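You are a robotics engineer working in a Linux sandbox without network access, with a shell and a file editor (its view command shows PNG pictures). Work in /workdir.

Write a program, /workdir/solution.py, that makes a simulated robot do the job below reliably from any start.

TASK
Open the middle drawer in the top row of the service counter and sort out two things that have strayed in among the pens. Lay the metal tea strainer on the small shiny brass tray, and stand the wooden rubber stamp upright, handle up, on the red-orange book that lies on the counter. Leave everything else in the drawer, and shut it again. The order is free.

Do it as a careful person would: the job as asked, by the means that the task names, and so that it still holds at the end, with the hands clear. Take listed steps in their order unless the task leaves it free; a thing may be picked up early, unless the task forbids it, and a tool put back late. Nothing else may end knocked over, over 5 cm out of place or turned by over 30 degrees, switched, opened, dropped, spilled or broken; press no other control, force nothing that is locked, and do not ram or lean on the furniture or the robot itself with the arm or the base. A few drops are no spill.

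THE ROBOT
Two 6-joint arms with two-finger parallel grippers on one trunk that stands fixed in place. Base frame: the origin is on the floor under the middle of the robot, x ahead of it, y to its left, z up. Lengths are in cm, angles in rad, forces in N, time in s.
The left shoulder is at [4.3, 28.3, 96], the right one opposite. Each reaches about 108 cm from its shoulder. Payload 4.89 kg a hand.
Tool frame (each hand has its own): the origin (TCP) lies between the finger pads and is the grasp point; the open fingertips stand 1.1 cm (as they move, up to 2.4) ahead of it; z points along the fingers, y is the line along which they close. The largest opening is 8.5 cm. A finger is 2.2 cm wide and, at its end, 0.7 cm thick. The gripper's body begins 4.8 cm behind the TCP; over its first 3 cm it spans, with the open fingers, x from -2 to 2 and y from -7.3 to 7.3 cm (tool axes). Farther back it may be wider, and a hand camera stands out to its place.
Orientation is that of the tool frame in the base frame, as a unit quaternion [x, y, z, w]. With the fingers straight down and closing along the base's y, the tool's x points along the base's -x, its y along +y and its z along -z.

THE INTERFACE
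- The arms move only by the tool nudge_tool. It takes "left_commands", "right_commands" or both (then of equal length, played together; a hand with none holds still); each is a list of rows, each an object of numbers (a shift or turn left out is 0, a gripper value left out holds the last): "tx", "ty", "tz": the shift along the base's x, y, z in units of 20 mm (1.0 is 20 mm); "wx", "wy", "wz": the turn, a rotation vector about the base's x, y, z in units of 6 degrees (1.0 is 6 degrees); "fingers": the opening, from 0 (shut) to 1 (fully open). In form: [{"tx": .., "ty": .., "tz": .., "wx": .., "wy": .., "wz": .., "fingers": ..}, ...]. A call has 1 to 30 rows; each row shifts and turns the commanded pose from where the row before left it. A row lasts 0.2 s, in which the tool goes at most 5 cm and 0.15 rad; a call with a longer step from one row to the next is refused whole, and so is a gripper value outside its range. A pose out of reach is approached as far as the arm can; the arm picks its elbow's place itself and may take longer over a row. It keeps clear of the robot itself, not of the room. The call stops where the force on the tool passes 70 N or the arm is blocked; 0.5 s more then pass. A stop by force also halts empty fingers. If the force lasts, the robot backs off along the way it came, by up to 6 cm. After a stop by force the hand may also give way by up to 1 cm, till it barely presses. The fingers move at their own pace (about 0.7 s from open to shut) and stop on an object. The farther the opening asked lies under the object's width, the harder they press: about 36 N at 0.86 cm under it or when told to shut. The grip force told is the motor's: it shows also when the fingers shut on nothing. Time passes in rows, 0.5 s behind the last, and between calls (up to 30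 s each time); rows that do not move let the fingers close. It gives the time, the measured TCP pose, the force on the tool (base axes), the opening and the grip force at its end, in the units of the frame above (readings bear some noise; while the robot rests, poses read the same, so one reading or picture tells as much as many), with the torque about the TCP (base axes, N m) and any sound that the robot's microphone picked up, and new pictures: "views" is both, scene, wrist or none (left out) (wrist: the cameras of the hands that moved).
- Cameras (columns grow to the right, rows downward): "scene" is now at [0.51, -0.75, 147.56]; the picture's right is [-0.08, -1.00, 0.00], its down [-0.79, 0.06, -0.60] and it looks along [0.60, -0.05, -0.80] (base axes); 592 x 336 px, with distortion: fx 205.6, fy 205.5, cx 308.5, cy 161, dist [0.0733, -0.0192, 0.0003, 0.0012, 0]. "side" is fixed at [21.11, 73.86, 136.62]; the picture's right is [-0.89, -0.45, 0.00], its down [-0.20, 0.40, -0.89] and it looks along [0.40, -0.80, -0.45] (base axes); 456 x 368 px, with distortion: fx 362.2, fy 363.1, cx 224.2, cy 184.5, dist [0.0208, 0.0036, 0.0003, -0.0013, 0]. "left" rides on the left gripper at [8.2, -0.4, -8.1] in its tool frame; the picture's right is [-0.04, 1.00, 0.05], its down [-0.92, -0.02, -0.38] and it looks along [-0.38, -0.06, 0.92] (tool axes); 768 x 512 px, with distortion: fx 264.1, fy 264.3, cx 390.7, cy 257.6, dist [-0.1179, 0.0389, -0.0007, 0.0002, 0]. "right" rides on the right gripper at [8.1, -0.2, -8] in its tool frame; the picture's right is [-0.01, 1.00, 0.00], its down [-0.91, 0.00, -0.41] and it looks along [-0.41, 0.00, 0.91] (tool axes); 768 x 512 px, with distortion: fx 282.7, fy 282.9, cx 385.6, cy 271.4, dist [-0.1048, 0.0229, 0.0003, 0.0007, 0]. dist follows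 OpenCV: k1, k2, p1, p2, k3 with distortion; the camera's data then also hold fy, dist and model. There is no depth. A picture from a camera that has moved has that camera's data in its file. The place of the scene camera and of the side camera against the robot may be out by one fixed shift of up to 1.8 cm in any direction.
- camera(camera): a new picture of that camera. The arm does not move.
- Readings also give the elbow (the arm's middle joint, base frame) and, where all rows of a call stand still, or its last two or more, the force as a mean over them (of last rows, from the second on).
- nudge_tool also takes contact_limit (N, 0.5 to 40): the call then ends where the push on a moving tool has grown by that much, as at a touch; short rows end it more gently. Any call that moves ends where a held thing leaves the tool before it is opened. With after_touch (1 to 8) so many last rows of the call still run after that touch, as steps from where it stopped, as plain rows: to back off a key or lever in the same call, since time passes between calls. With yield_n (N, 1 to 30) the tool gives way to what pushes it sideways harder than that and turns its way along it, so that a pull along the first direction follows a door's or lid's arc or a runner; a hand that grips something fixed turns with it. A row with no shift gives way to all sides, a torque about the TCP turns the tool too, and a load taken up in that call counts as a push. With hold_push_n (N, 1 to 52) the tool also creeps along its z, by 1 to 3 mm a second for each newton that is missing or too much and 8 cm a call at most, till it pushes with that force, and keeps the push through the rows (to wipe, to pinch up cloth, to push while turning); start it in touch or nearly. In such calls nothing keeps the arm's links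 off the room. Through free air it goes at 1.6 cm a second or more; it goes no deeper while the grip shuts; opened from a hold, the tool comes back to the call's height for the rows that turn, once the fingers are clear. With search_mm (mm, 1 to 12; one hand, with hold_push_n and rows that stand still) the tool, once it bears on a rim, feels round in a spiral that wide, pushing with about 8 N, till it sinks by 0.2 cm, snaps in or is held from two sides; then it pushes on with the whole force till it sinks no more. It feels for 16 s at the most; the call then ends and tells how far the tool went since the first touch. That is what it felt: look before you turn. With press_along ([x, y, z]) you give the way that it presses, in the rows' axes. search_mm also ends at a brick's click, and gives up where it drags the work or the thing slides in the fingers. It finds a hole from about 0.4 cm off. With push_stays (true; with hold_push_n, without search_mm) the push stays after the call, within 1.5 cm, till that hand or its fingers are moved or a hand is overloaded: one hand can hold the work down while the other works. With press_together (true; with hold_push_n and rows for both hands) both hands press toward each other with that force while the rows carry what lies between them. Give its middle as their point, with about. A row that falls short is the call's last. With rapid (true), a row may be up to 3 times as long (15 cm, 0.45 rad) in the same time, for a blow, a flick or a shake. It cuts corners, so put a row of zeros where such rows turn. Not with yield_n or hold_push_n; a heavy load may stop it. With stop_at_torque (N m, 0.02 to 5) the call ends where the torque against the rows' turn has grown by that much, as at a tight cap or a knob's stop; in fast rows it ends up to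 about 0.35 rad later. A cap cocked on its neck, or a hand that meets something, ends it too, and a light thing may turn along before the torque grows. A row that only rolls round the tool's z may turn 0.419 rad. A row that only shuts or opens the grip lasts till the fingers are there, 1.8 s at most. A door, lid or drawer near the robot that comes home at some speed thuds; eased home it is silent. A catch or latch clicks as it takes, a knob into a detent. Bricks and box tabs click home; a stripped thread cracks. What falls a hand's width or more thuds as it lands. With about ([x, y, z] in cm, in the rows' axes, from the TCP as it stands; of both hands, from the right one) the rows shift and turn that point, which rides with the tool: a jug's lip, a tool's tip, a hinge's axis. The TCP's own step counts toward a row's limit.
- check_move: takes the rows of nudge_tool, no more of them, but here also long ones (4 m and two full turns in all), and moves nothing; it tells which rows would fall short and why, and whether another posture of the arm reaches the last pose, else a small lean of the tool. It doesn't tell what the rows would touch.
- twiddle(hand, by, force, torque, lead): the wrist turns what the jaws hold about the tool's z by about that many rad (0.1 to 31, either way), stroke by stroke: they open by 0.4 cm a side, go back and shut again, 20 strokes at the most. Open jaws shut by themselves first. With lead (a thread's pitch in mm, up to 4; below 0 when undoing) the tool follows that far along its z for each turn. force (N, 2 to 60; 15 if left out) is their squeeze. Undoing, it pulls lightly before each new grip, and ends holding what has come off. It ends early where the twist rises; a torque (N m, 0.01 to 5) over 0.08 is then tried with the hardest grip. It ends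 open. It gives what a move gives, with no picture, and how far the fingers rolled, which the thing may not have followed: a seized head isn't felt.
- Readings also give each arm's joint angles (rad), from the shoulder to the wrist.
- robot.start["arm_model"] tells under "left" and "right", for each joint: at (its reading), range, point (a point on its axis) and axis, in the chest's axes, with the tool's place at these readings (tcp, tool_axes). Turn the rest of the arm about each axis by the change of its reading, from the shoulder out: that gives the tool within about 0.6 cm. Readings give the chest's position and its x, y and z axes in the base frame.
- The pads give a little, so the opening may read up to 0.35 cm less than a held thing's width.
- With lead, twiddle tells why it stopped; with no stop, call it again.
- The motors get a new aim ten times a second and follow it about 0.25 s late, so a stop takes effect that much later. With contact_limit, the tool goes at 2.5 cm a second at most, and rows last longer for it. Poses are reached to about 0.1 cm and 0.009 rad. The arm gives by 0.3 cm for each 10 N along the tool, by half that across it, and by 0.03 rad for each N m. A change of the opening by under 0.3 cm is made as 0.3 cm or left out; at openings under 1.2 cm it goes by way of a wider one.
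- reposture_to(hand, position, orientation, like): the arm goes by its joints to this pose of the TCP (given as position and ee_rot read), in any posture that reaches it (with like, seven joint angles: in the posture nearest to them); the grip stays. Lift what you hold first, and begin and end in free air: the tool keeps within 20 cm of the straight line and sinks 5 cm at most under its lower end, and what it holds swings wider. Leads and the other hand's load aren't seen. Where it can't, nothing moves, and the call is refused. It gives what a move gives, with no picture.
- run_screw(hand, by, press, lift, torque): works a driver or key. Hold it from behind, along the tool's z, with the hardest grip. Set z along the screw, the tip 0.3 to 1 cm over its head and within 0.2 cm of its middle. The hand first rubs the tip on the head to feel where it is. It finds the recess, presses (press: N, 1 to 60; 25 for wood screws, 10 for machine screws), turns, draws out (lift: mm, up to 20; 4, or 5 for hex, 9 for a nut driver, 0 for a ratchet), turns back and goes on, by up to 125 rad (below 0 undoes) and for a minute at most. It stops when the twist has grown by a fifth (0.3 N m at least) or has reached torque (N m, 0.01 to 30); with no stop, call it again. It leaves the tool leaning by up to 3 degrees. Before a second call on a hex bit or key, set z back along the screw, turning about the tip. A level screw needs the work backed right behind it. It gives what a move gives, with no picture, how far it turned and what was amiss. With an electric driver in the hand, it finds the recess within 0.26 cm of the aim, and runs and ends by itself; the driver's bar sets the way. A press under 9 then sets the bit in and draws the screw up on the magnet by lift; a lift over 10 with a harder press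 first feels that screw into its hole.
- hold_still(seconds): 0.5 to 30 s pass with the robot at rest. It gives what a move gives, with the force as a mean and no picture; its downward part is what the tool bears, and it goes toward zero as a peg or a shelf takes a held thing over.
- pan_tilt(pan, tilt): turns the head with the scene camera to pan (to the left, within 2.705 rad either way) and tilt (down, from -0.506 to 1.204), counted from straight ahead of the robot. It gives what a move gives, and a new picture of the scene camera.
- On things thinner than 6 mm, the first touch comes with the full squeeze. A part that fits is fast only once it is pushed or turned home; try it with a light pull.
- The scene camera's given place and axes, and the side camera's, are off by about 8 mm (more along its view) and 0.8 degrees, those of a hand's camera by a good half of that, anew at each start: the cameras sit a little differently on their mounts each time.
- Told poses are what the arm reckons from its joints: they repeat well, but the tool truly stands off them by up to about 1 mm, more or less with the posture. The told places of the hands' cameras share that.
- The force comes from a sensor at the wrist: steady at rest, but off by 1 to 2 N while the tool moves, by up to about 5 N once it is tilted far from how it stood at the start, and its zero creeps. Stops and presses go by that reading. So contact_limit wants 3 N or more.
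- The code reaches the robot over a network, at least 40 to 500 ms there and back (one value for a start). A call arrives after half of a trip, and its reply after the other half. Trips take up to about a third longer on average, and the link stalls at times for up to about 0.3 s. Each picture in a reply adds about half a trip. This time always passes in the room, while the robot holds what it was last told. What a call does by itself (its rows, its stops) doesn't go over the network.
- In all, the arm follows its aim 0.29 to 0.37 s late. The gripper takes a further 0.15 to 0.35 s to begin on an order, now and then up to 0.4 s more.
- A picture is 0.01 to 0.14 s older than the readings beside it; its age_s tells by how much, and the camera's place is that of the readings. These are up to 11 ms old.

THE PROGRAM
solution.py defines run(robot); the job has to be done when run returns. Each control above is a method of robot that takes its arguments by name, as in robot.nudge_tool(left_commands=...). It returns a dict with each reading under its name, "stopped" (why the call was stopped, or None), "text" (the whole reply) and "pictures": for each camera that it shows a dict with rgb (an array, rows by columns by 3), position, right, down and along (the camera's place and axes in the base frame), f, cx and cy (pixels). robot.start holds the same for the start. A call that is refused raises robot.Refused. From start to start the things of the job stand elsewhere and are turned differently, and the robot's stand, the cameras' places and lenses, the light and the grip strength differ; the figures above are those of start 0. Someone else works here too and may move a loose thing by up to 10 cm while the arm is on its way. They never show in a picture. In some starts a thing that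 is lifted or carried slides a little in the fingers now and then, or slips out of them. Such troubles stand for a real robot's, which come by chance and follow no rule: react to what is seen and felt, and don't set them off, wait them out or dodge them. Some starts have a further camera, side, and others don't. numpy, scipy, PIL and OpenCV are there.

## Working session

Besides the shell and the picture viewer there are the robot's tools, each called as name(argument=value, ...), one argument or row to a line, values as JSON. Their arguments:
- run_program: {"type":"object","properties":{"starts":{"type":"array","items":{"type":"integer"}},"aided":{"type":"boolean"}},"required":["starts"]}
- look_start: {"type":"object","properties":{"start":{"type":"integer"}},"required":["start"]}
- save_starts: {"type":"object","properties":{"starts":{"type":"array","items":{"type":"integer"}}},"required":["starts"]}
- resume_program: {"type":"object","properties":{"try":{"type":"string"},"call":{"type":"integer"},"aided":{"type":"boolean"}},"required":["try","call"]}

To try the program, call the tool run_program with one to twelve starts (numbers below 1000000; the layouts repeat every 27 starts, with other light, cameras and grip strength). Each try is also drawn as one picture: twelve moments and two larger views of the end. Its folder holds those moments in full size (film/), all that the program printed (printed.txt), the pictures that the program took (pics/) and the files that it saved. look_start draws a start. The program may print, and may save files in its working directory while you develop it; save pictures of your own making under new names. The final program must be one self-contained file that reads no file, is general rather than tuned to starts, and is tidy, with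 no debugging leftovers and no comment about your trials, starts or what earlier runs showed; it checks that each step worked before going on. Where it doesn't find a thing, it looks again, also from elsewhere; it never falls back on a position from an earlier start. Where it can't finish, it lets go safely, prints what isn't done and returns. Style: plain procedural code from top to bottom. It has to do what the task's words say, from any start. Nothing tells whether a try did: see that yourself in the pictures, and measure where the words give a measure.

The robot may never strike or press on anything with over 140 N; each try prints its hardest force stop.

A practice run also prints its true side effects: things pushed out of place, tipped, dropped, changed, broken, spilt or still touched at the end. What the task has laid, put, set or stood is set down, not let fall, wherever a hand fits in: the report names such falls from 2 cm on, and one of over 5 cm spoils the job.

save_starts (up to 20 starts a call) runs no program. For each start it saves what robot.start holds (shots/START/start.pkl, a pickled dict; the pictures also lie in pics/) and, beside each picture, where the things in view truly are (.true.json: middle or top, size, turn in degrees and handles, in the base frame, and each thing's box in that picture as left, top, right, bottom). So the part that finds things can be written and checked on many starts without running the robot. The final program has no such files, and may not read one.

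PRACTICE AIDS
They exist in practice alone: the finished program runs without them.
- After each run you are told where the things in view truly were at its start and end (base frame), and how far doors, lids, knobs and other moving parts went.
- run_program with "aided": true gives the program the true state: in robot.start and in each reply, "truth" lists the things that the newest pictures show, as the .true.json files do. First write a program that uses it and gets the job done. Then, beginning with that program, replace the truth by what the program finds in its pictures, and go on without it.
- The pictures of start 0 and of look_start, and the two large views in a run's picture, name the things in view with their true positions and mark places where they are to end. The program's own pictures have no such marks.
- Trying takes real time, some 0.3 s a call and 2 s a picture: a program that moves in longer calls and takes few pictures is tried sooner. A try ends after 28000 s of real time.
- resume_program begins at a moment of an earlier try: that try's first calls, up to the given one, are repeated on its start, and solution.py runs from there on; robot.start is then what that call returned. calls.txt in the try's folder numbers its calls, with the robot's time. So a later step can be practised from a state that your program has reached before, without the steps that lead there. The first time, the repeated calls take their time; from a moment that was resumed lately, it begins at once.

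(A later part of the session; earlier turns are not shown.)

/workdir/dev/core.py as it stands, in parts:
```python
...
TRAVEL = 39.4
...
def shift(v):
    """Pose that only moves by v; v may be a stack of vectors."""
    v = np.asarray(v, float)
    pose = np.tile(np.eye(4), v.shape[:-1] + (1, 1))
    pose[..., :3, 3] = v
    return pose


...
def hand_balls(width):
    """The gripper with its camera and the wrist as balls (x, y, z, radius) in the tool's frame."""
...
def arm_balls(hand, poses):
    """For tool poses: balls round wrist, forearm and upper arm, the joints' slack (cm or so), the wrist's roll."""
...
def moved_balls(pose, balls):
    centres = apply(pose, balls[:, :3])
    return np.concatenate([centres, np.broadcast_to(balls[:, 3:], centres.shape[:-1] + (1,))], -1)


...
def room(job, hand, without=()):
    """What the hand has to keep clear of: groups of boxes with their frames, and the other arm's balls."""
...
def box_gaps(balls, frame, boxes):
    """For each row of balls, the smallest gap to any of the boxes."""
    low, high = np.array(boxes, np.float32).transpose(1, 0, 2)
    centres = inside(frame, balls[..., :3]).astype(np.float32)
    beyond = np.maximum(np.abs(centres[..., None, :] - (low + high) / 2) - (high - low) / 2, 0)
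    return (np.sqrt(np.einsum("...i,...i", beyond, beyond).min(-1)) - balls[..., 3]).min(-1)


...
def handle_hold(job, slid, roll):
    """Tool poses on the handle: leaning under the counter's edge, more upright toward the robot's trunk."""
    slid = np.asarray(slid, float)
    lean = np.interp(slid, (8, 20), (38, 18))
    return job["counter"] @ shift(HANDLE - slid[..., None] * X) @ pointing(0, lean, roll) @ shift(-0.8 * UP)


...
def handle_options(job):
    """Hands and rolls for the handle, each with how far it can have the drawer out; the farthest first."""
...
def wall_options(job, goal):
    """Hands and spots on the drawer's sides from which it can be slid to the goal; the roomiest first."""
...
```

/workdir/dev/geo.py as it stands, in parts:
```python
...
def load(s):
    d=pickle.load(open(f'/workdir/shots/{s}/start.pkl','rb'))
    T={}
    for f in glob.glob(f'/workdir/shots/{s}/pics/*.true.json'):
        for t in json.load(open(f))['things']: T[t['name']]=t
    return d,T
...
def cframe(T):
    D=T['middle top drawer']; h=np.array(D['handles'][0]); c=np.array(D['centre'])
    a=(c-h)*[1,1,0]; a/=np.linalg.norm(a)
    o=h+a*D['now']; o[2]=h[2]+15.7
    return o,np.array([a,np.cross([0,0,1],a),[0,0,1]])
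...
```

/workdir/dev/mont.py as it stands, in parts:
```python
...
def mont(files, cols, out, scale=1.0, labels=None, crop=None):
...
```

```bash
cd /workdir && cat dev/parts/60_survey.py dev/parts/70_drawer.py dev/parts/90_run.py dev/debug.py dev/build.py dev/edit.py dev/mont.py dev/geo.py
```

```text
# ---------------------------------------------------------------- first look round

def calibrate(job, hand, pictures):
    """Fits the hand camera's mount to all its pictures so far, and corrects their poses."""
    job["album"][hand] += pictures
    job["mounts"][hand] = fit_mount(job["album"][hand])
    for picture in job["album"][hand]:
        picture["pose"] = picture["told"] @ job["mounts"][hand]


def survey(job):
    """Finds the counter roughly from above, turning head and hands to the sides if need be."""
    pictures = []
    for yaw in (0, 35, -35):
        for hand in HANDS:
            set_opening(job, hand, 8.5)
            glide(job, hand, shift([40, 40 * SIDE[hand], 130]) @ pointing(yaw, 18), 4.5)
        job["now"] = job["robot"].pan_tilt(pan=float(np.radians(yaw)), tilt=0.8)
        pictures += [take_picture(job, name) for name in ("scene",) + HANDS]
        for hand, picture in zip(HANDS, pictures[-2:]):
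            calibrate(job, hand, [picture])
        counter = polish(pictures, counter_outline(), counter_from_above(pictures), (2, 3, 0, 0, 0, 2))[0]
        front, ends = (agreement(pictures, part, counter[None], 0.8)[0] for part in np.split(counter_outline(), [130]))
        note("survey", counter, front, ends)
        if front > 0.3 and ends > 0.2:
            job["counter"] = counter
            return True
    return False


def measure_counter(job):
    """Looks at the counter's front edge from several sides with each hand, and fits the counter exactly."""
    for hand in HANDS:
        pictures = [look(job, [hand], [viewpoint(job["counter"], (x, y * SIDE[hand], 0), distance, yaw, lean)
                                       for y in (20, 35, 50, 65)])
                    for x, distance, yaw, lean in ((10, 36, -45, 14), (10, 36, 45, 14), (14, 38, 0, 0), (2, 40, 0, 36))]
        calibrate(job, hand, [p for p in pictures if p])
    pictures = job["album"]["left"] + job["album"]["right"]
    for reach in ((2, 3, 3, 0, 0, 1.5), (0.5, 0.7, 0.7, 0, 0, 0.4)):
        job["counter"], score = polish(pictures, counter_outline(), job["counter"], reach)
    note("counter", job["counter"], score)
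    return score > 0.35


# ---------------------------------------------------------------- the drawer

def find_handle(job, pictures, least, most):
    """Sets how far the drawer stands out from where the pictures show its handle; tells whether they do."""
    poses = job["counter"] @ shift(HANDLE - np.arange(least, most, 0.2)[:, None] * X)
    rough = poses[np.argmax(agreement(pictures, handle_outline(), poses, 0.15))]
    pose, score = polish(pictures, handle_outline(), rough, (0.3, 0.6, 0.3, 0, 0, 0))
    note("handle", pose, score)
    if score > 0.3:
        job["slid"] = HANDLE[0] - inside(job["counter"], pose[:3, 3])[0]
    return score > 0.3


def look_at_handle(job, hands):
    """Measures how far a nearly shut drawer stands out."""
    pictures = []
    for distance, yaw, lean in ((36, 0, 22), (28, 0, 42), (30, 30, 30), (30, -30, 30)):
        picture = look(job, hands, [viewpoint(job["counter"], HANDLE - 3 * X, distance + more, yaw, lean - less)
                                    for more in (0, 6) for less in (0, 8, 16)])
        pictures += [picture] if picture else []
        if len(pictures) > 1 and find_handle(job, pictures, -1, 20):
            return True
    return False


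def handle_hold(job, slid, roll):
    """Tool poses on the handle: leaning under the counter's edge, more upright toward the robot's trunk."""
    slid = np.asarray(slid, float)
    lean = np.interp(slid, (8, 20), (38, 18))
    return job["counter"] @ shift(HANDLE - slid[..., None] * X) @ pointing(0, lean, roll) @ shift(-0.8 * UP)


def wall_hold(job, slid, spot):
    """Tool poses on the top edge of one of the drawer's sides; spot is the depth, the side and the lean."""
    depth, side, lean = spot
    place = np.array([depth, side * (DRAWER_INSIDE[2] + WALL / 2), WALL_TOP + 0.2])
    return job["counter"] @ shift(place - np.asarray(slid, float)[..., None] * X) @ pointing(0, lean)


def handle_options(job):
    """Hands and rolls for the handle, each with how far it can have the drawer out; the farthest first."""
    slids = np.arange(0, TRAVEL + 0.1, 0.2)
    options = []
    for hand, roll in itertools.product(HANDS, (90, -90)):
        poses = handle_hold(job, slids, roll)
        space = alone(room(job, hand, ("drawer",)))
        gaps = np.minimum(*(clearance(space, hand, poses @ shift(-back * UP), hand_balls(3.2)) for back in (0, 4)))
        blocked = np.flatnonzero(gaps < 0.6)
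        options.append((slids[blocked[0]] - 0.2 if len(blocked) else TRAVEL, hand, roll))
    options.sort(key=lambda o: -o[0] - 0.1 * (o[1] == nearer_first(job["counter"][:3, 3])[0]))
    return [option for option in options if option[0] > 20]


def wall_options(job, goal):
    """Hands and spots on the drawer's sides from which it can be slid to the goal; the roomiest first."""
    options = []
    for hand, *spot in itertools.product(HANDS, (12, 16, 20), (1, -1), (0, 15)):
        poses = wall_hold(job, np.linspace(job["slid"], goal, 8), spot)
        gap = clearance(alone(room(job, hand, ("drawer",))), hand, poses, hand_balls(3.2)).min()
        options.append((min(gap, 4) + 0.01 * arm_balls(hand, poses)[1].min(), hand, spot))
    return [(hand, spot) for gap, hand, spot in sorted(options, reverse=True) if gap > 1]


def slide_drawer(job, hand, hold, how, goal):
    """Grips the drawer at hold(job, slid, how), slides it to the goal and lets go; tells whether it had hold."""
    grip = hold(job, job["slid"], how)
    if not take_over(job, hand):
        return False
    set_opening(job, hand, 3.2)
    if not travel(job, hand, grip @ shift(-4 * UP)):
        return False
    held = glide(job, hand, grip, 0.6, contact_limit=8) and 0.5 < set_opening(job, hand, 0) < 1.7
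    if held:
        start, aside = job["slid"], np.zeros(3)
        stages = np.linspace(start, max(goal, 1.0), int(abs(goal - start) / 7) + 2)[1:]
        for stage in stages:
            moved = glide(job, hand, shift(aside) @ hold(job, stage, how), 1.2)
            job["slid"] = stage - (where(job, hand) - hold(job, stage, how))[:3, 3] @ job["counter"][:3, 0]
            push = job["counter"][:3, 1:3].T @ job["now"][hand + "_force"]
            aside += job["counter"][:3, 1:3] @ (0.012 * push)
            held = job["now"][hand + "_width"] > 0.5
            if not (moved and held):
                break
        if held and goal == 0 and job["slid"] < 2:
            glide(job, hand, shift(aside) @ hold(job, -0.4, how), 0.2)
            job["slid"] = 0.0
    set_opening(job, hand, 2.8)
    glide(job, hand, where(job, hand) @ shift(-4 * UP), 1.2)
    return held


def open_drawer(job):
    """Pulls the drawer out by its handle, and by its side where the handle comes too near the robot."""
    options = handle_options(job)
    note("options", options)
    for farthest, hand, roll in (options * 2)[:4]:
        if job["slid"] < 20 and not look_at_handle(job, [hand]):
            continue
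        if job["slid"] > farthest - 1.5 or (slide_drawer(job, hand, handle_hold, roll, farthest) and job["slid"] > 24):
            break
    for hand, spot in wall_options(job, TRAVEL)[:3]:
        if 20 < job["slid"] < TRAVEL - 1.5:
            slide_drawer(job, hand, wall_hold, spot, TRAVEL)
    return job["slid"] > 24


def shut_drawer(job):
    """Eases the drawer home and checks that it is."""
    options = handle_options(job)
    for farthest, hand, roll in (options * 2)[:4]:
        for other, spot in wall_options(job, farthest - 1)[:3]:
            if job["slid"] > farthest + 0.2:
                slide_drawer(job, other, wall_hold, spot, farthest - 1)
        slide_drawer(job, hand, handle_hold, roll, 0)
        if job["slid"] < 20 and look_at_handle(job, [hand]) and job["slid"] < 0.5:
            return True
    return False


def drawer_pictures(job, hands):
    """Pictures that cover the open drawer's floor."""
    pictures = []
    for x, y, lean in ((15, 10, -4), (33, 10, 12), (33, -10, 12), (15, -10, -4)):
        picture = look(job, hands, [viewpoint(drawer_frame(job), (x, y, DRAWER_FLOOR), 32 + more, 0, lean + extra)
                                    for more in (0, 8) for extra in (0, 10, -10, -20)])
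        if picture:
            pictures.append(picture)
            hands = sorted(hands, key=lambda hand: hand != picture["name"])
    return pictures


def run(robot):
    job = {"robot": robot, "now": robot.start, "counter": None, "slid": 8.0, "things": {}, "mounts": {},
           "album": {hand: [] for hand in HANDS}}
    if survey(job) and measure_counter(job) and open_drawer(job):
        hand = min(HANDS, key=lambda h: where(job, h)[2, 3])
        travel(job, hand, viewpoint(drawer_frame(job), (24, 0, DRAWER_FLOOR), 38, 0, 0))
        set_opening(job, hand, 8.5)
        pictures = drawer_pictures(job, [hand])
        calibrate(job, hand, pictures)
        note("inside", job["slid"], len(pictures))
        keep("inside", job, pictures)
        note("shut", shut_drawer(job))
import pickle as _pk, time as _time, traceback as _tb
_T = {}
_STATE = {'n': 0}
_run = run
np.set_printoptions(precision=2, suppress=True, linewidth=200)


def _true_counter():
    D = _STATE.get('D0')
    if not D:
        return None
    h, c = np.array(D['handles'][0]), np.array(D['centre'])
    a = unit((c - h) * [1, 1, 0])
    C = shift(h + a * (D['now'] + 3) + 15.7 * UP)
    C[:3, :3] = np.array([a, np.cross(UP, a), UP]).T
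    return C


def _fmt(v):
    if isinstance(v, np.ndarray) and v.shape == (4, 4):
        return '<%s yaw %.1f tilt %.1f>' % (v[:3, 3], np.degrees(np.arctan2(v[1, 0], v[0, 0])), np.degrees(np.arccos(np.clip(v[2, 2], -1, 1))))
    if isinstance(v, (float, np.floating)):
        return '%.2f' % v
    if isinstance(v, (list, tuple)):
        return '(' + ' '.join(map(_fmt, v)) + ')'
    return str(v)


def note(tag, *a):
    extra = ''
    if tag in ('survey', 'counter') and _true_counter() is not None:
        extra = ' ERR ' + _fmt(np.linalg.inv(_true_counter()) @ a[0])
    if tag == 'handle' and 'middle top drawer' in _T:
        extra = ' ERR %s' % (a[0][:3, 3] - _T['middle top drawer']['handles'][0])
    for k, n in (('stamp', 'rubber stamp'), ('strainer', 'tea strainer'), ('book', 'book'), ('tray', 'brass tray')):
        if tag.split()[-1] == k and n in _T:
            extra = ' TRUE %s %s %s' % (_T[n].get('centre', _T[n].get('top')), _T[n]['yaw'], _T[n].get('tilt'))
    print('NOTE', _STATE['n'], tag, *map(_fmt, a), extra)


def keep(tag, job, pictures):
    _STATE['kept'].append((tag, {k: job[k] if k != 'things' else dict(job[k]) for k in ('counter', 'slid', 'things')}, dict(_T), dict(job['mounts']), [p['index'] for p in pictures]))


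_take = take_picture


def take_picture(job, name):
    p = _take(job, name)
    p['index'] = len(_STATE['log']) - 1
    return p


class _Spy:
    def __init__(s, r):
        s.r = r; s.Refused = r.Refused
        s.start = s.take(r.start)
        _STATE['D0'] = _T.get('middle top drawer')

    def take(s, r):
        for t in r.get('truth') or []:
            _T[t['name']] = t
        return {k: v for k, v in r.items() if k != 'truth'}

    def __getattr__(s, name):
        def call(**kw):
            try:
                r = getattr(s.r, name)(**kw)
            except s.r.Refused as e:
                _STATE['n'] += 1
                print('REFUSED', name, e)
                _STATE['log'].append((name, kw, None))
                raise
            _STATE['n'] += 1
            _STATE['log'].append((name, kw, r if name == 'camera' else {k: v for k, v in r.items() if k != 'pictures'}))
            if name == 'nudge_tool':
                h = 'left' if 'left_commands' in kw else 'right'
                odd = [l for l in r['text'].split('\n') if not l.startswith(('left_', 'right_', 'chest', 'head', 'time_s')) and 'joints allow' not in l]
                print('  call', _STATE['n'], r['time_s'], h, len(kw[h + '_commands']), r[h + '_position'], 'F', r[h + '_force'], 'w', r[h + '_width'], '|'.join(odd)[:160])
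            elif name == 'check_move':
                if 'fall short' in r['text']:
                    print('  CHECK', _STATE['n'], r['text'][r['text'].find('('):][:120])
            else:
                print('  call', _STATE['n'], name, kw)
            return s.take(r)
        return call


def run(robot):
    _STATE.update(log=[], kept=[], n=0)
    t = _time.process_time()
    try:
        _run(_Spy(robot))
    except Exception:
        print('CRASH', _tb.format_exc())
    print('cpu', round(_time.process_time() - t, 1))
    if not getattr(robot, 'offline', False):
        _pk.dump((robot.start, _STATE['log'], _STATE['kept']), open('log.pkl', 'wb'))
        print(' ' * 2500)
import glob,sys
src=''.join(open(f).read() for f in sorted(glob.glob('/workdir/dev/parts/*.py'))).rstrip()+'\n'
open('/workdir/dev/core.py','w').write(src)
if len(sys.argv)>1:
    if sys.argv[1]!='final': src+='\n\n'+''.join(open('/workdir/dev/'+a+'.py').read() for a in sys.argv[1:])
    open('/workdir/solution.py','w').write(src)
import glob
def sub(a,b):
    hits=[f for f in glob.glob('/workdir/dev/parts/*.py') if a in open(f).read()]
    assert len(hits)==1,(hits,a)
    s=open(hits[0]).read(); assert s.count(a)==1,('many',a); open(hits[0],'w').write(s.replace(a,b))
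def fn(name,new):
    """replace (or delete, if new is empty) a top-level function"""
    import re
    for f in glob.glob('/workdir/dev/parts/*.py'):
        s=open(f).read(); m=re.search(r'^def '+name+r'\(.*?(?=^def |^# ---|\Z)',s,re.S|re.M)
        if m:
            open(f,'w').write(s[:m.start()]+(new.strip('\n')+'\n\n\n' if new.strip() else '')+s[m.end():]); return
    raise KeyError(name)
import sys, cv2, numpy as np
def mont(files, cols, out, scale=1.0, labels=None, crop=None):
    ims=[]
    for i,f in enumerate(files):
        im=cv2.imread(f) if isinstance(f,str) else f.copy()
        if crop: im=im[crop[1]:crop[3],crop[0]:crop[2]]
        if scale!=1: im=cv2.resize(im,None,fx=scale,fy=scale,interpolation=cv2.INTER_AREA if scale<1 else cv2.INTER_CUBIC)
        im=np.ascontiguousarray(im)
        if labels is not None:
            cv2.putText(im,str(labels[i]),(4,18),0,0.6,(0,0,0),3);cv2.putText(im,str(labels[i]),(4,18),0,0.6,(255,255,255),1)
        ims.append(im)
    h=max(i.shape[0] for i in ims); w=max(i.shape[1] for i in ims)
    rows=(len(ims)+cols-1)//cols
    M=np.zeros((rows*h,cols*w,3),np.uint8)
    for i,im in enumerate(ims):
        r,c=divmod(i,cols); M[r*h:r*h+im.shape[0],c*w:c*w+im.shape[1]]=im
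    cv2.imwrite(out,M)
import pickle,json,glob,sys,os
import numpy as np, cv2
def load(s):
    d=pickle.load(open(f'/workdir/shots/{s}/start.pkl','rb'))
    T={}
    for f in glob.glob(f'/workdir/shots/{s}/pics/*.true.json'):
        for t in json.load(open(f))['things']: T[t['name']]=t
    return d,T
def project(p,P):
    P=np.asarray(P,float)-np.asarray(p['position'])
    z=P@np.asarray(p['along']); zz=np.maximum(z,1e-3)
    x=P@np.asarray(p['right'])/zz; y=P@np.asarray(p['down'])/zz
    k1,k2,p1,p2,k3=p['dist']
    r2=x*x+y*y; g=1+r2*(k1+r2*(k2+r2*k3))
    u=p['f']*(x*g+2*p1*x*y+p2*(r2+2*x*x))+p['cx']; v=p['fy']*(y*g+p1*(r2+2*y*y)+2*p2*x*y)+p['cy']
    bad=(z<1)|(r2>4)
    return np.stack([np.where(bad,-1e4,u),np.where(bad,-1e4,v)],-1)
def ray(p,uv):
    K=np.array([[p['f'],0,p['cx']],[0,p['fy'],p['cy']],[0,0,1.]])
    q=cv2.undistortPointsIter(np.asarray(uv,float).reshape(-1,1,2),K,np.asarray(p['dist'],float),None,None,(3,100,1e-9)).reshape(-1,2)
    d=q[:,:1]*np.asarray(p['right'])+q[:,1:]*np.asarray(p['down'])+np.asarray(p['along'])
    return d/np.linalg.norm(d,axis=1,keepdims=True)
def onz(p,uv,z):
    d=ray(p,uv); o=np.asarray(p['position']); return o+d*((z-o[2])/d[:,2])[:,None]
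def tri(obs):
    A=np.zeros((3,3));b=np.zeros(3)
    for p,uv in obs:
        d=ray(p,uv)[0];M=np.eye(3)-np.outer(d,d);A+=M;b+=M@np.asarray(p['position'])
    return np.linalg.solve(A,b)
def cframe(T):
    D=T['middle top drawer']; h=np.array(D['handles'][0]); c=np.array(D['centre'])
    a=(c-h)*[1,1,0]; a/=np.linalg.norm(a)
    o=h+a*D['now']; o[2]=h[2]+15.7
    return o,np.array([a,np.cross([0,0,1],a),[0,0,1]])
def warp(p,P):
    m=project(p,P).astype(np.float32)
    return cv2.remap(p['rgb'],m[...,0],m[...,1],cv2.INTER_LINEAR)
```

```bash
cd /workdir && cut -c1-220 runs/007_start19/printed.txt; ls runs/007_start19 runs/007_start19/pics | head -60
```

```text
  call 1 1.4 left 3 [60.14, 14.34, 109.15] F [0.2, -0.1, 0.2] w 8.53 
  call 2 4.6 left 11 [39.95, 39.98, 129.97] F [-0.1, 0.2, 0.4] w 8.53 
  call 3 6.1 right 3 [46.65, -37.9, 111.98] F [0.1, 0.0, -0.2] w 8.53 
  call 4 8.4 right 7 [39.97, -40.03, 129.93] F [0.3, 0.4, -0.1] w 8.53 
  call 5 pan_tilt {'pan': 0.0, 'tilt': 0.8}
  call 6 camera {'camera': 'scene'}
  call 7 camera {'camera': 'left'}
  call 8 camera {'camera': 'right'}
NOTE 8 survey <[58.76 -8.45 85.  ] yaw -6.5 tilt 0.0> 0.60 0.41  ERR <[-0.06  0.04 -0.  ] yaw 0.3 tilt 0.0>
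  call 10 14.0 right 5 [39.95, -51.99, 124.0] F [0.0, 0.1, 0.2] w 8.53 
  call 12 17.9 left 12 [68.46, 13.4, 112.86] F [-0.5, -0.2, 0.7] w 8.53 
  call 13 camera {'camera': 'left'}
  call 15 22.2 left 14 [67.93, 7.86, 112.89] F [-0.3, 1.0, 0.1] w 8.53 
  call 16 camera {'camera': 'left'}
  call 18 25.4 left 8 [77.53, 9.51, 115.03] F [-0.4, 0.3, -0.2] w 8.53 
  call 19 camera {'camera': 'left'}
  call 21 28.9 left 10 [46.29, 13.12, 112.28] F [0.2, 0.6, 0.7] w 8.53 
  call 22 camera {'camera': 'left'}
  call 24 33.6 left 12 [39.95, 52.07, 123.98] F [-0.3, 0.3, 0.1] w 8.53 
  call 26 37.0 right 11 [64.01, -26.46, 112.91] F [-1.0, -0.1, -0.3] w 8.53 
  call 27 camera {'camera': 'right'}
  call 29 41.3 right 14 [63.41, -31.84, 112.91] F [0.3, 0.7, -0.4] w 8.53 
  call 30 camera {'camera': 'right'}
  call 32 44.7 right 8 [73.04, -30.2, 114.97] F [0.0, -0.5, -0.3] w 8.53 
  call 33 camera {'camera': 'right'}
  call 35 48.2 right 10 [41.79, -26.69, 112.35] F [0.9, 1.2, -0.3] w 8.53 
  call 36 camera {'camera': 'right'}
NOTE 36 counter <[59.4  -8.54 85.26] yaw -6.7 tilt 0.0> 0.79  ERR <[0.59 0.04 0.26] yaw 0.1 tilt 0.0>
NOTE 36 options ((27.00 right 90) (27.00 right -90)) 
  call 38 52.4 right 8 [45.75, -6.89, 96.63] F [0.4, 0.5, -0.1] w 8.53 
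  call 39 camera {'camera': 'right'}
  call 41 55.0 right 5 [43.17, -6.62, 87.17] F [0.4, 1.4, 0.1] w 8.53 
  call 42 camera {'camera': 'right'}
NOTE 42 handle <[51.29 -7.06 69.27] yaw -6.7 tilt 0.0> 0.57  ERR [ 0.09  0.54 -0.03]
  call 43 57.5 right 3 [43.17, -6.62, 87.18] F [0.4, 1.4, 0.2] w 3.16 
  call 45 61.5 right 14 [48.28, -7.22, 73.32] F [0.5, 0.7, 0.1] w 3.16 
  call 46 64.3 right 9 [50.75, -7.45, 70.19] F [0.5, 0.6, -0.6] w 3.16 
  call 47 66.4 right 3 [50.72, -7.44, 70.15] F [-0.7, 0.0, 0.6] w 1.16 
  call 48 68.7 right 7 [45.62, -6.84, 70.19] F [4.3, 5.5, 0.0] w 1.16 
  call 49 71.0 right 7 [40.03, -6.22, 70.36] F [4.9, 4.9, -2.7] w 1.16 
  call 50 73.3 right 7 [34.78, -5.63, 70.45] F [4.0, -2.1, 0.1] w 1.16 
  call 51 75.6 right 7 [29.34, -4.99, 70.45] F [3.2, -5.4, 7.3] w 1.2 
  call 52 78.9 right 3 [29.32, -4.99, 70.45] F [0.2, 0.2, -0.9] w 2.81 
  call 53 81.0 right 6 [27.99, -4.74, 74.05] F [0.4, 0.5, 0.0] w 2.81 
  call 55 86.1 right 19 [28.02, -4.75, 106.19] F [-0.4, 0.0, 0.1] w 2.81 
  call 56 90.7 right 18 [59.04, -8.44, 106.14] F [0.1, -0.3, 0.3] w 2.81 
  call 57 93.8 right 11 [59.07, -8.49, 88.73] F [0.4, 0.0, 0.4] w 2.81 
  call 58 96.1 right 3 [59.07, -8.51, 88.73] F [0.1, -0.2, 0.0] w 8.53 
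  call 60 98.4 right 6 [59.06, -8.49, 106.28] F [-0.3, 0.0, -0.2] w 8.53 
  call 61 100.4 right 5 [53.8, 2.18, 106.25] F [0.0, -0.3, -0.4] w 8.53 
  call 62 102.9 right 8 [53.83, 2.17, 82.32] F [0.1, -1.0, 0.3] w 8.53 
  call 63 camera {'camera': 'right'}
  call 65 106.1 right 8 [53.78, 2.16, 106.29] F [-0.2, 0.0, -0.5] w 8.53 
  call 66 108.1 right 5 [62.23, 1.25, 106.26] F [-0.2, 0.2, -0.3] w 8.53 
  call 67 110.2 right 6 [62.23, 1.19, 90.46] F [0.2, 0.3, 0.3] w 8.53 
  call 68 camera {'camera': 'right'}
  call 70 113.1 right 7 [59.88, -18.71, 90.46] F [-0.2, 0.6, -0.2] w 8.53 
  call 71 camera {'camera': 'right'}
  call 73 115.8 right 6 [59.88, -18.71, 106.28] F [-0.4, 0.4, -0.7] w 8.53 
  call 74 117.6 right 4 [51.44, -17.64, 106.2] F [-0.1, -0.6, -0.6] w 8.53 
  call 75 120.2 right 8 [51.49, -17.63, 82.39] F [0.3, -0.2, 0.3] w 8.53 
  call 76 camera {'camera': 'right'}
NOTE 76 inside 27.02 4 
  call 77 124.1 right 3 [51.48, -17.63, 82.39] F [-0.1, -0.2, 0.5] w 3.16 
  call 79 126.9 right 8 [51.41, -17.63, 106.25] F [0.0, -0.7, -0.5] w 3.16 
  call 80 130.6 right 14 [28.21, -4.93, 106.27] F [-0.2, -0.3, -0.3] w 3.16 
  call 81 133.5 right 10 [28.08, -4.89, 74.15] F [-0.1, 1.1, 0.0] w 3.16 
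  call 82 136.4 right 9 [29.38, -4.98, 70.33] F [0.3, 1.3, -0.4] w 3.16 
  call 83 138.6 right 3 [29.36, -4.99, 70.32] F [0.9, 2.8, 0.1] w 1.16 
  call 84 141.1 right 8 [35.68, -5.72, 70.33] F [-3.8, 2.2, -0.7] w 1.16 
  call 85 143.6 right 8 [42.11, -6.45, 70.21] F [-3.7, 6.8, -0.4] w 1.16 
  call 86 146.1 right 8 [48.51, -7.19, 70.13] F [-3.9, 5.3, -0.7] w 1.16 
  call 87 148.6 right 8 [55.27, -7.98, 70.07] F [6.3, 2.6, -0.1] w 1.2 heard: click
  call 88 151.2 right 8 [55.36, -7.99, 70.11] F [-23.3, 1.3, -0.4] w 1.16 
  call 89 154.1 right 3 [55.36, -7.99, 70.1] F [0.1, 0.8, -0.1] w 2.81 
  call 90 156.2 right 6 [53.73, -7.67, 73.47] F [0.3, 1.6, 0.3] w 2.81 
  call 92 160.2 right 14 [45.81, -6.89, 96.66] F [0.8, 0.4, -0.7] w 2.81 
  call 93 camera {'camera': 'right'}
  call 95 162.8 right 5 [43.19, -6.67, 87.11] F [0.2, 1.3, -0.2] w 2.81 
  call 96 camera {'camera': 'right'}
NOTE 96 handle <[55.16 -8.11 69.95] yaw -6.7 tilt 0.0> 0.54  ERR [-0.74  0.09  0.65]
  call 97 164.8 right 3 [43.18, -6.68, 87.11] F [0.2, 1.1, 0.1] w 3.2 
  call 99 168.8 right 14 [52.17, -7.67, 73.42] F [-0.1, 1.2, -0.4] w 3.2 
  call 100 171.7 right 9 [54.68, -7.94, 70.17] F [-0.2, 1.1, -0.2] w 3.2 
  call 101 173.8 right 3 [54.98, -7.97, 70.48] F [9.5, -1.8, 9.4] w 1.2 
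  call 102 175.3 right 3 [54.98, -7.97, 70.48] F [11.5, 1.7, 13.3] w 1.2 
  call 103 178.1 right 9 [55.06, -7.96, 70.49] F [-27.5, 0.5, 21.1] w 1.16 
  call 104 181.3 right 3 [55.06, -7.96, 70.49] F [0.5, 0.8, -0.9] w 2.84 
  call 105 183.4 right 6 [53.52, -7.88, 72.88] F [0.6, 0.9, -0.5] w 2.84 
  call 107 187.5 right 14 [45.7, -6.87, 96.61] F [-0.2, 1.3, -0.8] w 2.84 
  call 108 camera {'camera': 'right'}
  call 110 190.2 right 5 [43.2, -6.62, 87.18] F [0.0, 1.7, -0.1] w 2.84 
  call 111 camera {'camera': 'right'}
NOTE 111 handle <[56.02 -7.54 69.18] yaw -6.7 tilt 0.0> 0.54  ERR [ 0.12  0.66 -0.12]
NOTE 111 shut True 
cpu 7.4
runs/007_start19:
calls.txt
film
film.png
pics
printed.txt
solution.py

runs/007_start19/pics:
000_left.json
000_left.png
000_right.json
000_right.png
000_scene.json
000_scene.png
000_side.json
000_side.png
006_scene.json
006_scene.png
007_scene.json
007_scene.png
008_left.json
008_left.png
009_right.json
009_right.png
015_left.json
015_left.png
018_left.json
018_left.png
022_left.json
022_left.png
025_left.json
025_left.png
031_right.json
031_right.png
035_right.json
035_right.png
038_right.json
038_right.png
042_right.json
042_right.png
045_right.json
045_right.png
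049_right.json
049_right.png
077_right.json
077_right.png
083_right.json
083_right.png
087_right.json
087_right.png
093_right.json
093_right.png
114_right.json
114_right.png
118_right.json
118_right.png
132_right.json
132_right.png
135_right.json
```

```bash
cd /workdir && grep -a NOTE runs/007_start8/printed.txt | cut -c1-220; cat shots/19/pics/000_scene.true.json | head -c 3000
```

```text
NOTE 8 survey <[ 78.48 -41.47  85.  ] yaw -0.4 tilt 0.0> 0.61 0.44  ERR <[-0.47  0.5   0.8 ] yaw 0.1 tilt 0.0>
NOTE 30 counter <[ 79.37 -41.81  84.39] yaw -0.4 tilt 0.0> 0.77  ERR <[0.42 0.17 0.19] yaw 0.1 tilt 0.0>
NOTE 30 options ((31.80 right 90) (31.80 right -90)) 
NOTE 36 handle <[ 70.11 -41.4   68.29] yaw -0.4 tilt 0.0> 0.49  ERR [ 0.11  0.5  -0.21]
NOTE 73 inside 39.49 4 
NOTE 105 handle <[ 76.17 -42.49  68.3 ] yaw -0.4 tilt 0.0> 0.48  ERR [ 0.17 -0.59 -0.2 ]
NOTE 105 shut True 
{"time_s": 0.0, "things": [{"name": "middle top drawer", "centre": [74.0, -10.3, 62.2], "handles": [[51.2, -7.6, 69.3]], "moves": "slides", "axis": [-0.99, 0.11, 0.0], "now": 4.67, "shut_open": [0.0, 40.0], "box": [219, 147, 380, 195]}, {"name": "rubber stamp", "centre": [64.2, -13.0, 62.3], "size": [6.2, 3.0, 7.8], "yaw": 37.0, "tilt": 0, "foot_top_z": [58.4, 66.2], "box": [305, 154, 314, 160]}, {"name": "book", "centre": [89.8, 9.7, 86.2], "size": [2.3, 13.9, 21.0], "yaw": -100.0, "tilt": 90, "foot_top_z": [85.0, 87.3], "box": [208, 50, 260, 94]}, {"name": "tea strainer", "centre": [79.9, -23.0, 60.8], "size": [18.4, 6.5, 4.7], "yaw": 59.0, "tilt": 0, "foot_top_z": [58.4, 63.2], "handles": [[77.9, -26.5, 59.9]]}, {"name": "brass tray", "top": [78.9, -44.5, 85.4], "size": [21.4, 13.4], "yaw": 105.0}, {"name": "cover of slow sundays", "centre": [89.8, 9.5, 87.5], "handles": [[88.6, 3.3, 87.5]], "moves":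 "turns", "axis": [-0.98, 0.18, 0.0], "pivot": [91.0, 16.1, 87.5], "now": -0.0, "shut_open": [0.0, 178.0], "box": [209, 49, 259, 88]}, {"name": "brass tray", "centre": [78.9, -44.5, 85.7], "size": [22.0, 14.0, 1.4], "yaw": 105.0, "tilt": 0, "foot_top_z": [85.0, 86.4], "box": [357, 56, 433, 98]}]}
```

```bash
cd /workdir && python3 - <<'E'
import re
s=open('dev/debug.py').read()
s=s.replace("if not getattr(robot, 'offline', False):","if not _os.environ.get('OFFLINE'):").replace("import pickle as _pk,","import os as _os, pickle as _pk,")
open('dev/debug.py','w').write(s)
E
cat > dev/t5.py <<'E'
import sys; sys.path.insert(0,'/workdir/dev')
from core import *
import geo
np.set_printoptions(precision=2,suppress=True,linewidth=200)
def true_job(s):
    d,T=geo.load(s)
    o,A=geo.cframe(T); C=shift(o+3*A[0]); C[:3,:3]=A.T
    return {"now":d,"counter":C,"slid":0,"things":{}},T
if __name__=='__main__':
  for s in range(27):
    try: job,T=true_job(s)
    except KeyError: print(s,'no truth'); continue
    o=handle_options(job)
    job['slid']=o[0][0]
    print(s,job['counter'][:3,3],[(round(a,1),b,c) for a,b,c in o],wall_options(job,TRAVEL)[:3])
E
python3 dev/build.py; python3 dev/t5.py
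```

```text
0 [70.3   0.97 84.6 ] [(np.float64(34.6), 'left', 90), (np.float64(34.6), 'left', -90), (np.float64(32.2), 'right', 90), (np.float64(32.2), 'right', -90)] [('right', [12, -1, 0]), ('left', [12, 1, 0]), ('right', [16, -1, 15])]
1 [ 60.4  -10.97  84.6 ] [(np.float64(30.0), 'right', 90), (np.float64(30.0), 'right', -90)] [('left', [12, 1, 15]), ('left', [12, 1, 0])]
2 [62.98  4.75 84.3 ] [(np.float64(26.6), 'left', 90), (np.float64(26.6), 'left', -90), (np.float64(26.0), 'right', 90), (np.float64(26.0), 'right', -90)] []
3 [61.3   2.92 84.4 ] [(np.float64(25.8), 'left', 90), (np.float64(25.8), 'left', -90), (np.float64(23.2), 'right', 90), (np.float64(23.2), 'right', -90)] []
4 [68.8   1.51 86.  ] [(np.float64(32.6), 'right', 90), (np.float64(32.6), 'right', -90), (np.float64(31.6), 'left', 90), (np.float64(31.6), 'left', -90)] [('right', [12, -1, 0]), ('left', [12, 1, 0]), ('right', [12, -1, 15])]
5 [64.56 -4.84 84.7 ] [(np.float64(32.0), 'right', 90), (np.float64(32.0), 'right', -90), (np.float64(22.6), 'left', 90), (np.float64(22.6), 'left', -90)] [('left', [12, 1, 0]), ('left', [12, 1, 15]), ('right', [12, -1, 0])]
6 [75.6  22.96 85.7 ] [(np.float64(34.4), 'left', 90), (np.float64(34.4), 'left', -90), (np.float64(24.0), 'right', 90), (np.float64(24.0), 'right', -90)] [('right', [12, -1, 0]), ('left', [12, -1, 0]), ('left', [12, -1, 15])]
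7 [69.11  0.8  85.6 ] [(np.float64(33.6), 'right', 90), (np.float64(33.6), 'right', -90), (np.float64(31.2), 'left', 90), (np.float64(31.2), 'left', -90)] [('right', [12, -1, 0]), ('left', [12, 1, 0]), ('right', [12, -1, 15])]
8 [ 78.95 -41.98  84.2 ] [(np.float64(31.4), 'right', 90), (np.float64(31.4), 'right', -90)] [('right', [12, 1, 0]), ('right', [12, -1, 0]), ('right', [12, 1, 15])]
9 [68.59  0.52 85.1 ] [(np.float64(34.4), 'right', 90), (np.float64(34.4), 'right', -90), (np.float64(29.6), 'left', 90), (np.float64(29.6), 'left', -90)] [('right', [12, -1, 0]), ('left', [12, 1, 0]), ('right', [12, -1, 15])]
10 [71.88  0.07 85.4 ] [(np.float64(37.2), 'left', 90), (np.float64(37.2), 'left', -90), (np.float64(28.4), 'right', -90)] [('left', [16, 1, 0]), ('left', [16, -1, 0]), ('left', [12, 1, 0])]
11 [ 67.44 -12.16  85.1 ] [(np.float64(37.0), 'right', 90), (np.float64(37.0), 'right', -90), (np.float64(22.2), 'left', 90), (np.float64(22.2), 'left', -90)] [('right', [16, 1, 0]), ('left', [16, 1, 0]), ('left', [12, 1, 0])]
12 [65.39  2.36 84.2 ] [(np.float64(29.8), 'right', 90), (np.float64(29.8), 'right', -90), (np.float64(27.8), 'left', 90), (np.float64(27.8), 'left', -90)] [('right', [12, -1, 15]), ('right', [12, -1, 0]), ('left', [12, 1, 0])]
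13 [63.98 -0.23 85.4 ] [(np.float64(32.6), 'right', 90), (np.float64(32.6), 'right', -90), (np.float64(23.4), 'left', 90), (np.float64(23.4), 'left', -90)] [('right', [12, -1, 0]), ('left', [12, 1, 0]), ('right', [12, -1, 15])]
14 [66.47  7.72 84.2 ] [(np.float64(32.6), 'left', 90), (np.float64(32.6), 'left', -90), (np.float64(25.2), 'right', 90), (np.float64(25.2), 'right', -90)] [('right', [12, -1, 0]), ('right', [12, -1, 15]), ('left', [12, 1, 0])]
15 [ 66.99 -13.45  84.  ] [(np.float64(36.6), 'right', 90), (np.float64(36.6), 'right', -90), (np.float64(20.0), 'left', 90), (np.float64(20.0), 'left', -90)] [('right', [16, 1, 0]), ('left', [16, 1, 0]), ('left', [12, 1, 0])]
16 [62.2   0.56 84.8 ] [(np.float64(26.6), 'right', 90), (np.float64(26.6), 'right', -90), (np.float64(24.2), 'left', 90), (np.float64(24.2), 'left', -90)] []
17 [67.7  -4.29 84.2 ] [(np.float64(34.8), 'right', 90), (np.float64(34.8), 'right', -90), (np.float64(25.8), 'left', 90), (np.float64(25.8), 'left', -90)] [('left', [12, 1, 0]), ('left', [16, 1, 15]), ('right', [12, -1, 0])]
18 [65.99  6.37 85.2 ] [(np.float64(31.8), 'left', 90), (np.float64(31.8), 'left', -90), (np.float64(26.6), 'right', 90), (np.float64(26.6), 'right', -90)] [('right', [12, -1, 0]), ('right', [12, -1, 15]), ('left', [12, 1, 0])]
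19 [58.82 -8.5  85.  ] [(np.float64(26.2), 'right', 90), (np.float64(26.2), 'right', -90)] []
20 [68.2 -6.8 84.6] [(np.float64(37.6), 'right', 90), (np.float64(37.6), 'right', -90), (np.float64(23.8), 'left', 90), (np.float64(23.8), 'left', -90)] [('right', [16, 1, 0]), ('left', [16, 1, 0]), ('left', [12, 1, 0])]
21 [63.55  5.04 85.5 ] [(np.float64(28.4), 'left', 90), (np.float64(28.4), 'left', -90), (np.float64(25.2), 'right', 90), (np.float64(25.2), 'right', -90)] [('right', [12, -1, 15]), ('right', [12, -1, 0]), ('left', [12, 1, 0])]
22 [68.84 -6.38 85.8 ] [(np.float64(38.4), 'right', 90), (np.float64(38.4), 'right', -90), (np.float64(24.0), 'left', 90), (np.float64(24.0), 'left', -90)] [('left', [16, 1, 0]), ('left', [12, 1, 0]), ('left', [16, 1, 15])]
23 [63.4   3.28 85.5 ] [(np.float64(31.4), 'left', 90), (np.float64(31.4), 'left', -90), (np.float64(22.4), 'right', 90), (np.float64(22.4), 'right', -90)] [('right', [12, -1, 0]), ('right', [12, -1, 15]), ('left', [12, 1, 0])]
24 [65.6  -4.98 85.9 ] [(np.float64(35.2), 'right', 90), (np.float64(35.2), 'right', -90), (np.float64(22.4), 'left', 90), (np.float64(22.4), 'left', -90)] [('left', [12, 1, 0]), ('left', [16, 1, 15]), ('left', [12, 1, 15])]
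25 [62.4  -9.27 85.6 ] [(np.float64(32.0), 'right', 90), (np.float64(32.0), 'right', -90)] [('left', [12, 1, 0]), ('left', [12, 1, 15]), ('left', [16, 1, 15])]
26 [68.7   2.49 84.4 ] [(np.float64(34.2), 'right', 90), (np.float64(34.2), 'right', -90), (np.float64(30.4), 'left', 90), (np.float64(30.4), 'left', -90)] [('right', [12, -1, 0]), ('left', [12, 1, 0]), ('right', [12, -1, 15])]
```

View /workdir/runs/007_start19/film.png

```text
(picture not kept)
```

```bash
cd /workdir && cat > dev/t6.py <<'E'
from t5 import *
import core
for s in (2,3,16,19,8):
    job,T=true_job(s)
    for far,hand,roll in handle_options(job)[::2]:
        P=handle_hold(job,np.array([far+0.4,far+3,far+6]),roll)
        arm,slack,r=arm_balls(hand,P)
        balls=np.concatenate([moved_balls(P,hand_balls(3.2)),arm[:,:-8]],1)
        g=room(job,hand,('drawer',))[0]
        out={}
        for n,gr in g.items():
            per=np.array([box_gaps(balls[:,i:i+1],*gr) for i in range(balls.shape[1])])
            out[n]=(per.min(0),per.argmin(0)-len(hand_balls(3)),balls[0,per[:,0].argmin()])
        print(s,hand,round(far,1),P[0,:3,3],'slack',slack,out)
E
cd dev && python3 t6.py
```

```text
2 left 26.6 [32.94  1.2  69.36] slack [17.64 16.82 16.05] {'trunk': (array([ 0.47, -0.77, -1.86]), array([18, 18, 18]), array([ 13.66,  12.88, 129.02,   7.  ])), 'counter': (array([19.14, 21.17, 23.65]), array([-52, -52, -52]), array([35.49,  0.79, 68.13,  0.42]))}
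2 right 26.0 [33.54  1.27 69.36] slack [18.75 17.35 15.87] {'trunk': (array([ 0.5 , -0.61, -1.75]), array([18, 18, 18]), array([ 14.12, -12.35, 128.43,   7.  ])), 'counter': (array([18.69, 20.69, 23.15]), array([-52, -52, -52]), array([36.08,  0.86, 68.13,  0.42]))}
3 left 25.8 [31.87  1.77 69.46] slack [16.12 15.13 14.16] {'trunk': (array([ 0.44, -0.74, -1.77]), array([18, 18, 18]), array([ 13.49,  13.01, 129.17,   7.  ])), 'counter': (array([18.55, 20.53, 22.98]), array([-52, -52, -52]), array([34.38,  1.16, 68.23,  0.42]))}
3 right 23.2 [34.47  1.87 69.46] slack [19.57 18.32 16.77] {'trunk': (array([ 0.43, -0.74, -1.89]), array([18, 18, 18]), array([ 14.07, -12.28, 128.38,   7.  ])), 'counter': (array([16.72, 18.55, 20.85]), array([-52, -52, -52]), array([36.98,  1.27, 68.23,  0.42]))}
16 right 26.6 [31.99 -1.02 69.86] slack [16.25 15.03 13.78] {'trunk': (array([ 0.47, -0.58, -1.52]), array([18, 18, 18]), array([ 13.41, -13.15, 129.31,   7.  ])), 'counter': (array([19.14, 21.17, 23.65]), array([-52, -52, -52]), array([34.5 , -1.59, 68.63,  0.42]))}
16 left 24.2 [34.39 -0.89 69.86] slack [19.19 18.72 17.71] {'trunk': (array([ 0.46, -0.69, -1.73]), array([18, 18, 18]), array([ 13.73,  12.78, 128.91,   7.  ])), 'counter': (array([17.4 , 19.29, 21.66]), array([-52, -52, -52]), array([36.9 , -1.46, 68.63,  0.42]))}
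19 right 26.2 [29.18 -4.99 70.06] slack [12.34 11.63 10.88] {'trunk': (array([ 0.47, -0.51, -1.1 ]), array([ 18,  18, -20]), array([ 12.39, -14.04, 130.26,   7.  ])), 'counter': (array([18.84, 20.85, 23.31]), array([-52, -52, -52]), array([31.56, -5.98, 68.83,  0.42]))}
8 right 31.4 [ 43.9  -41.67  69.26] slack [ 1.9  -0.85 -4.04] {'trunk': (array([ 1.85, -1.18, -4.4 ]), array([8, 8, 8]), array([ 21.24, -51.23,  89.45,   4.4 ])), 'counter': (array([22.98, 25.19, 27.83]), array([-52, -52, -52]), array([ 46.38, -42.39,  68.03,   0.42]))}
```

```bash
cd /workdir && ls runs/007_start8/pics/*.png | tr '\n' ' '; cd dev; python3 -c "
from mont import mont
import glob
f=sorted(glob.glob('../runs/007_start8/pics/*right.png'))
print(f[-6:-2])
mont(f[-6:-2],2,'m0.png')"
```

```text
runs/007_start8/pics/000_left.png runs/007_start8/pics/000_right.png runs/007_start8/pics/000_scene.png runs/007_start8/pics/000_side.png runs/007_start8/pics/006_scene.png runs/007_start8/pics/007_scene.png runs/007_start8/pics/008_left.png runs/007_start8/pics/009_right.png runs/007_start8/pics/015_left.png runs/007_start8/pics/018_left.png runs/007_start8/pics/022_left.png runs/007_start8/pics/028_right.png runs/007_start8/pics/031_right.png runs/007_start8/pics/035_right.png runs/007_start8/pics/038_right.png runs/007_start8/pics/042_right.png runs/007_start8/pics/078_right.png runs/007_start8/pics/082_right.png runs/007_start8/pics/085_right.png runs/007_start8/pics/088_right.png runs/007_start8/pics/124_right.png runs/007_start8/pics/128_right.png ['../runs/007_start8/pics/078_right.png', '../runs/007_start8/pics/082_right.png', '../runs/007_start8/pics/085_right.png', '../runs/007_start8/pics/088_right.png']
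```

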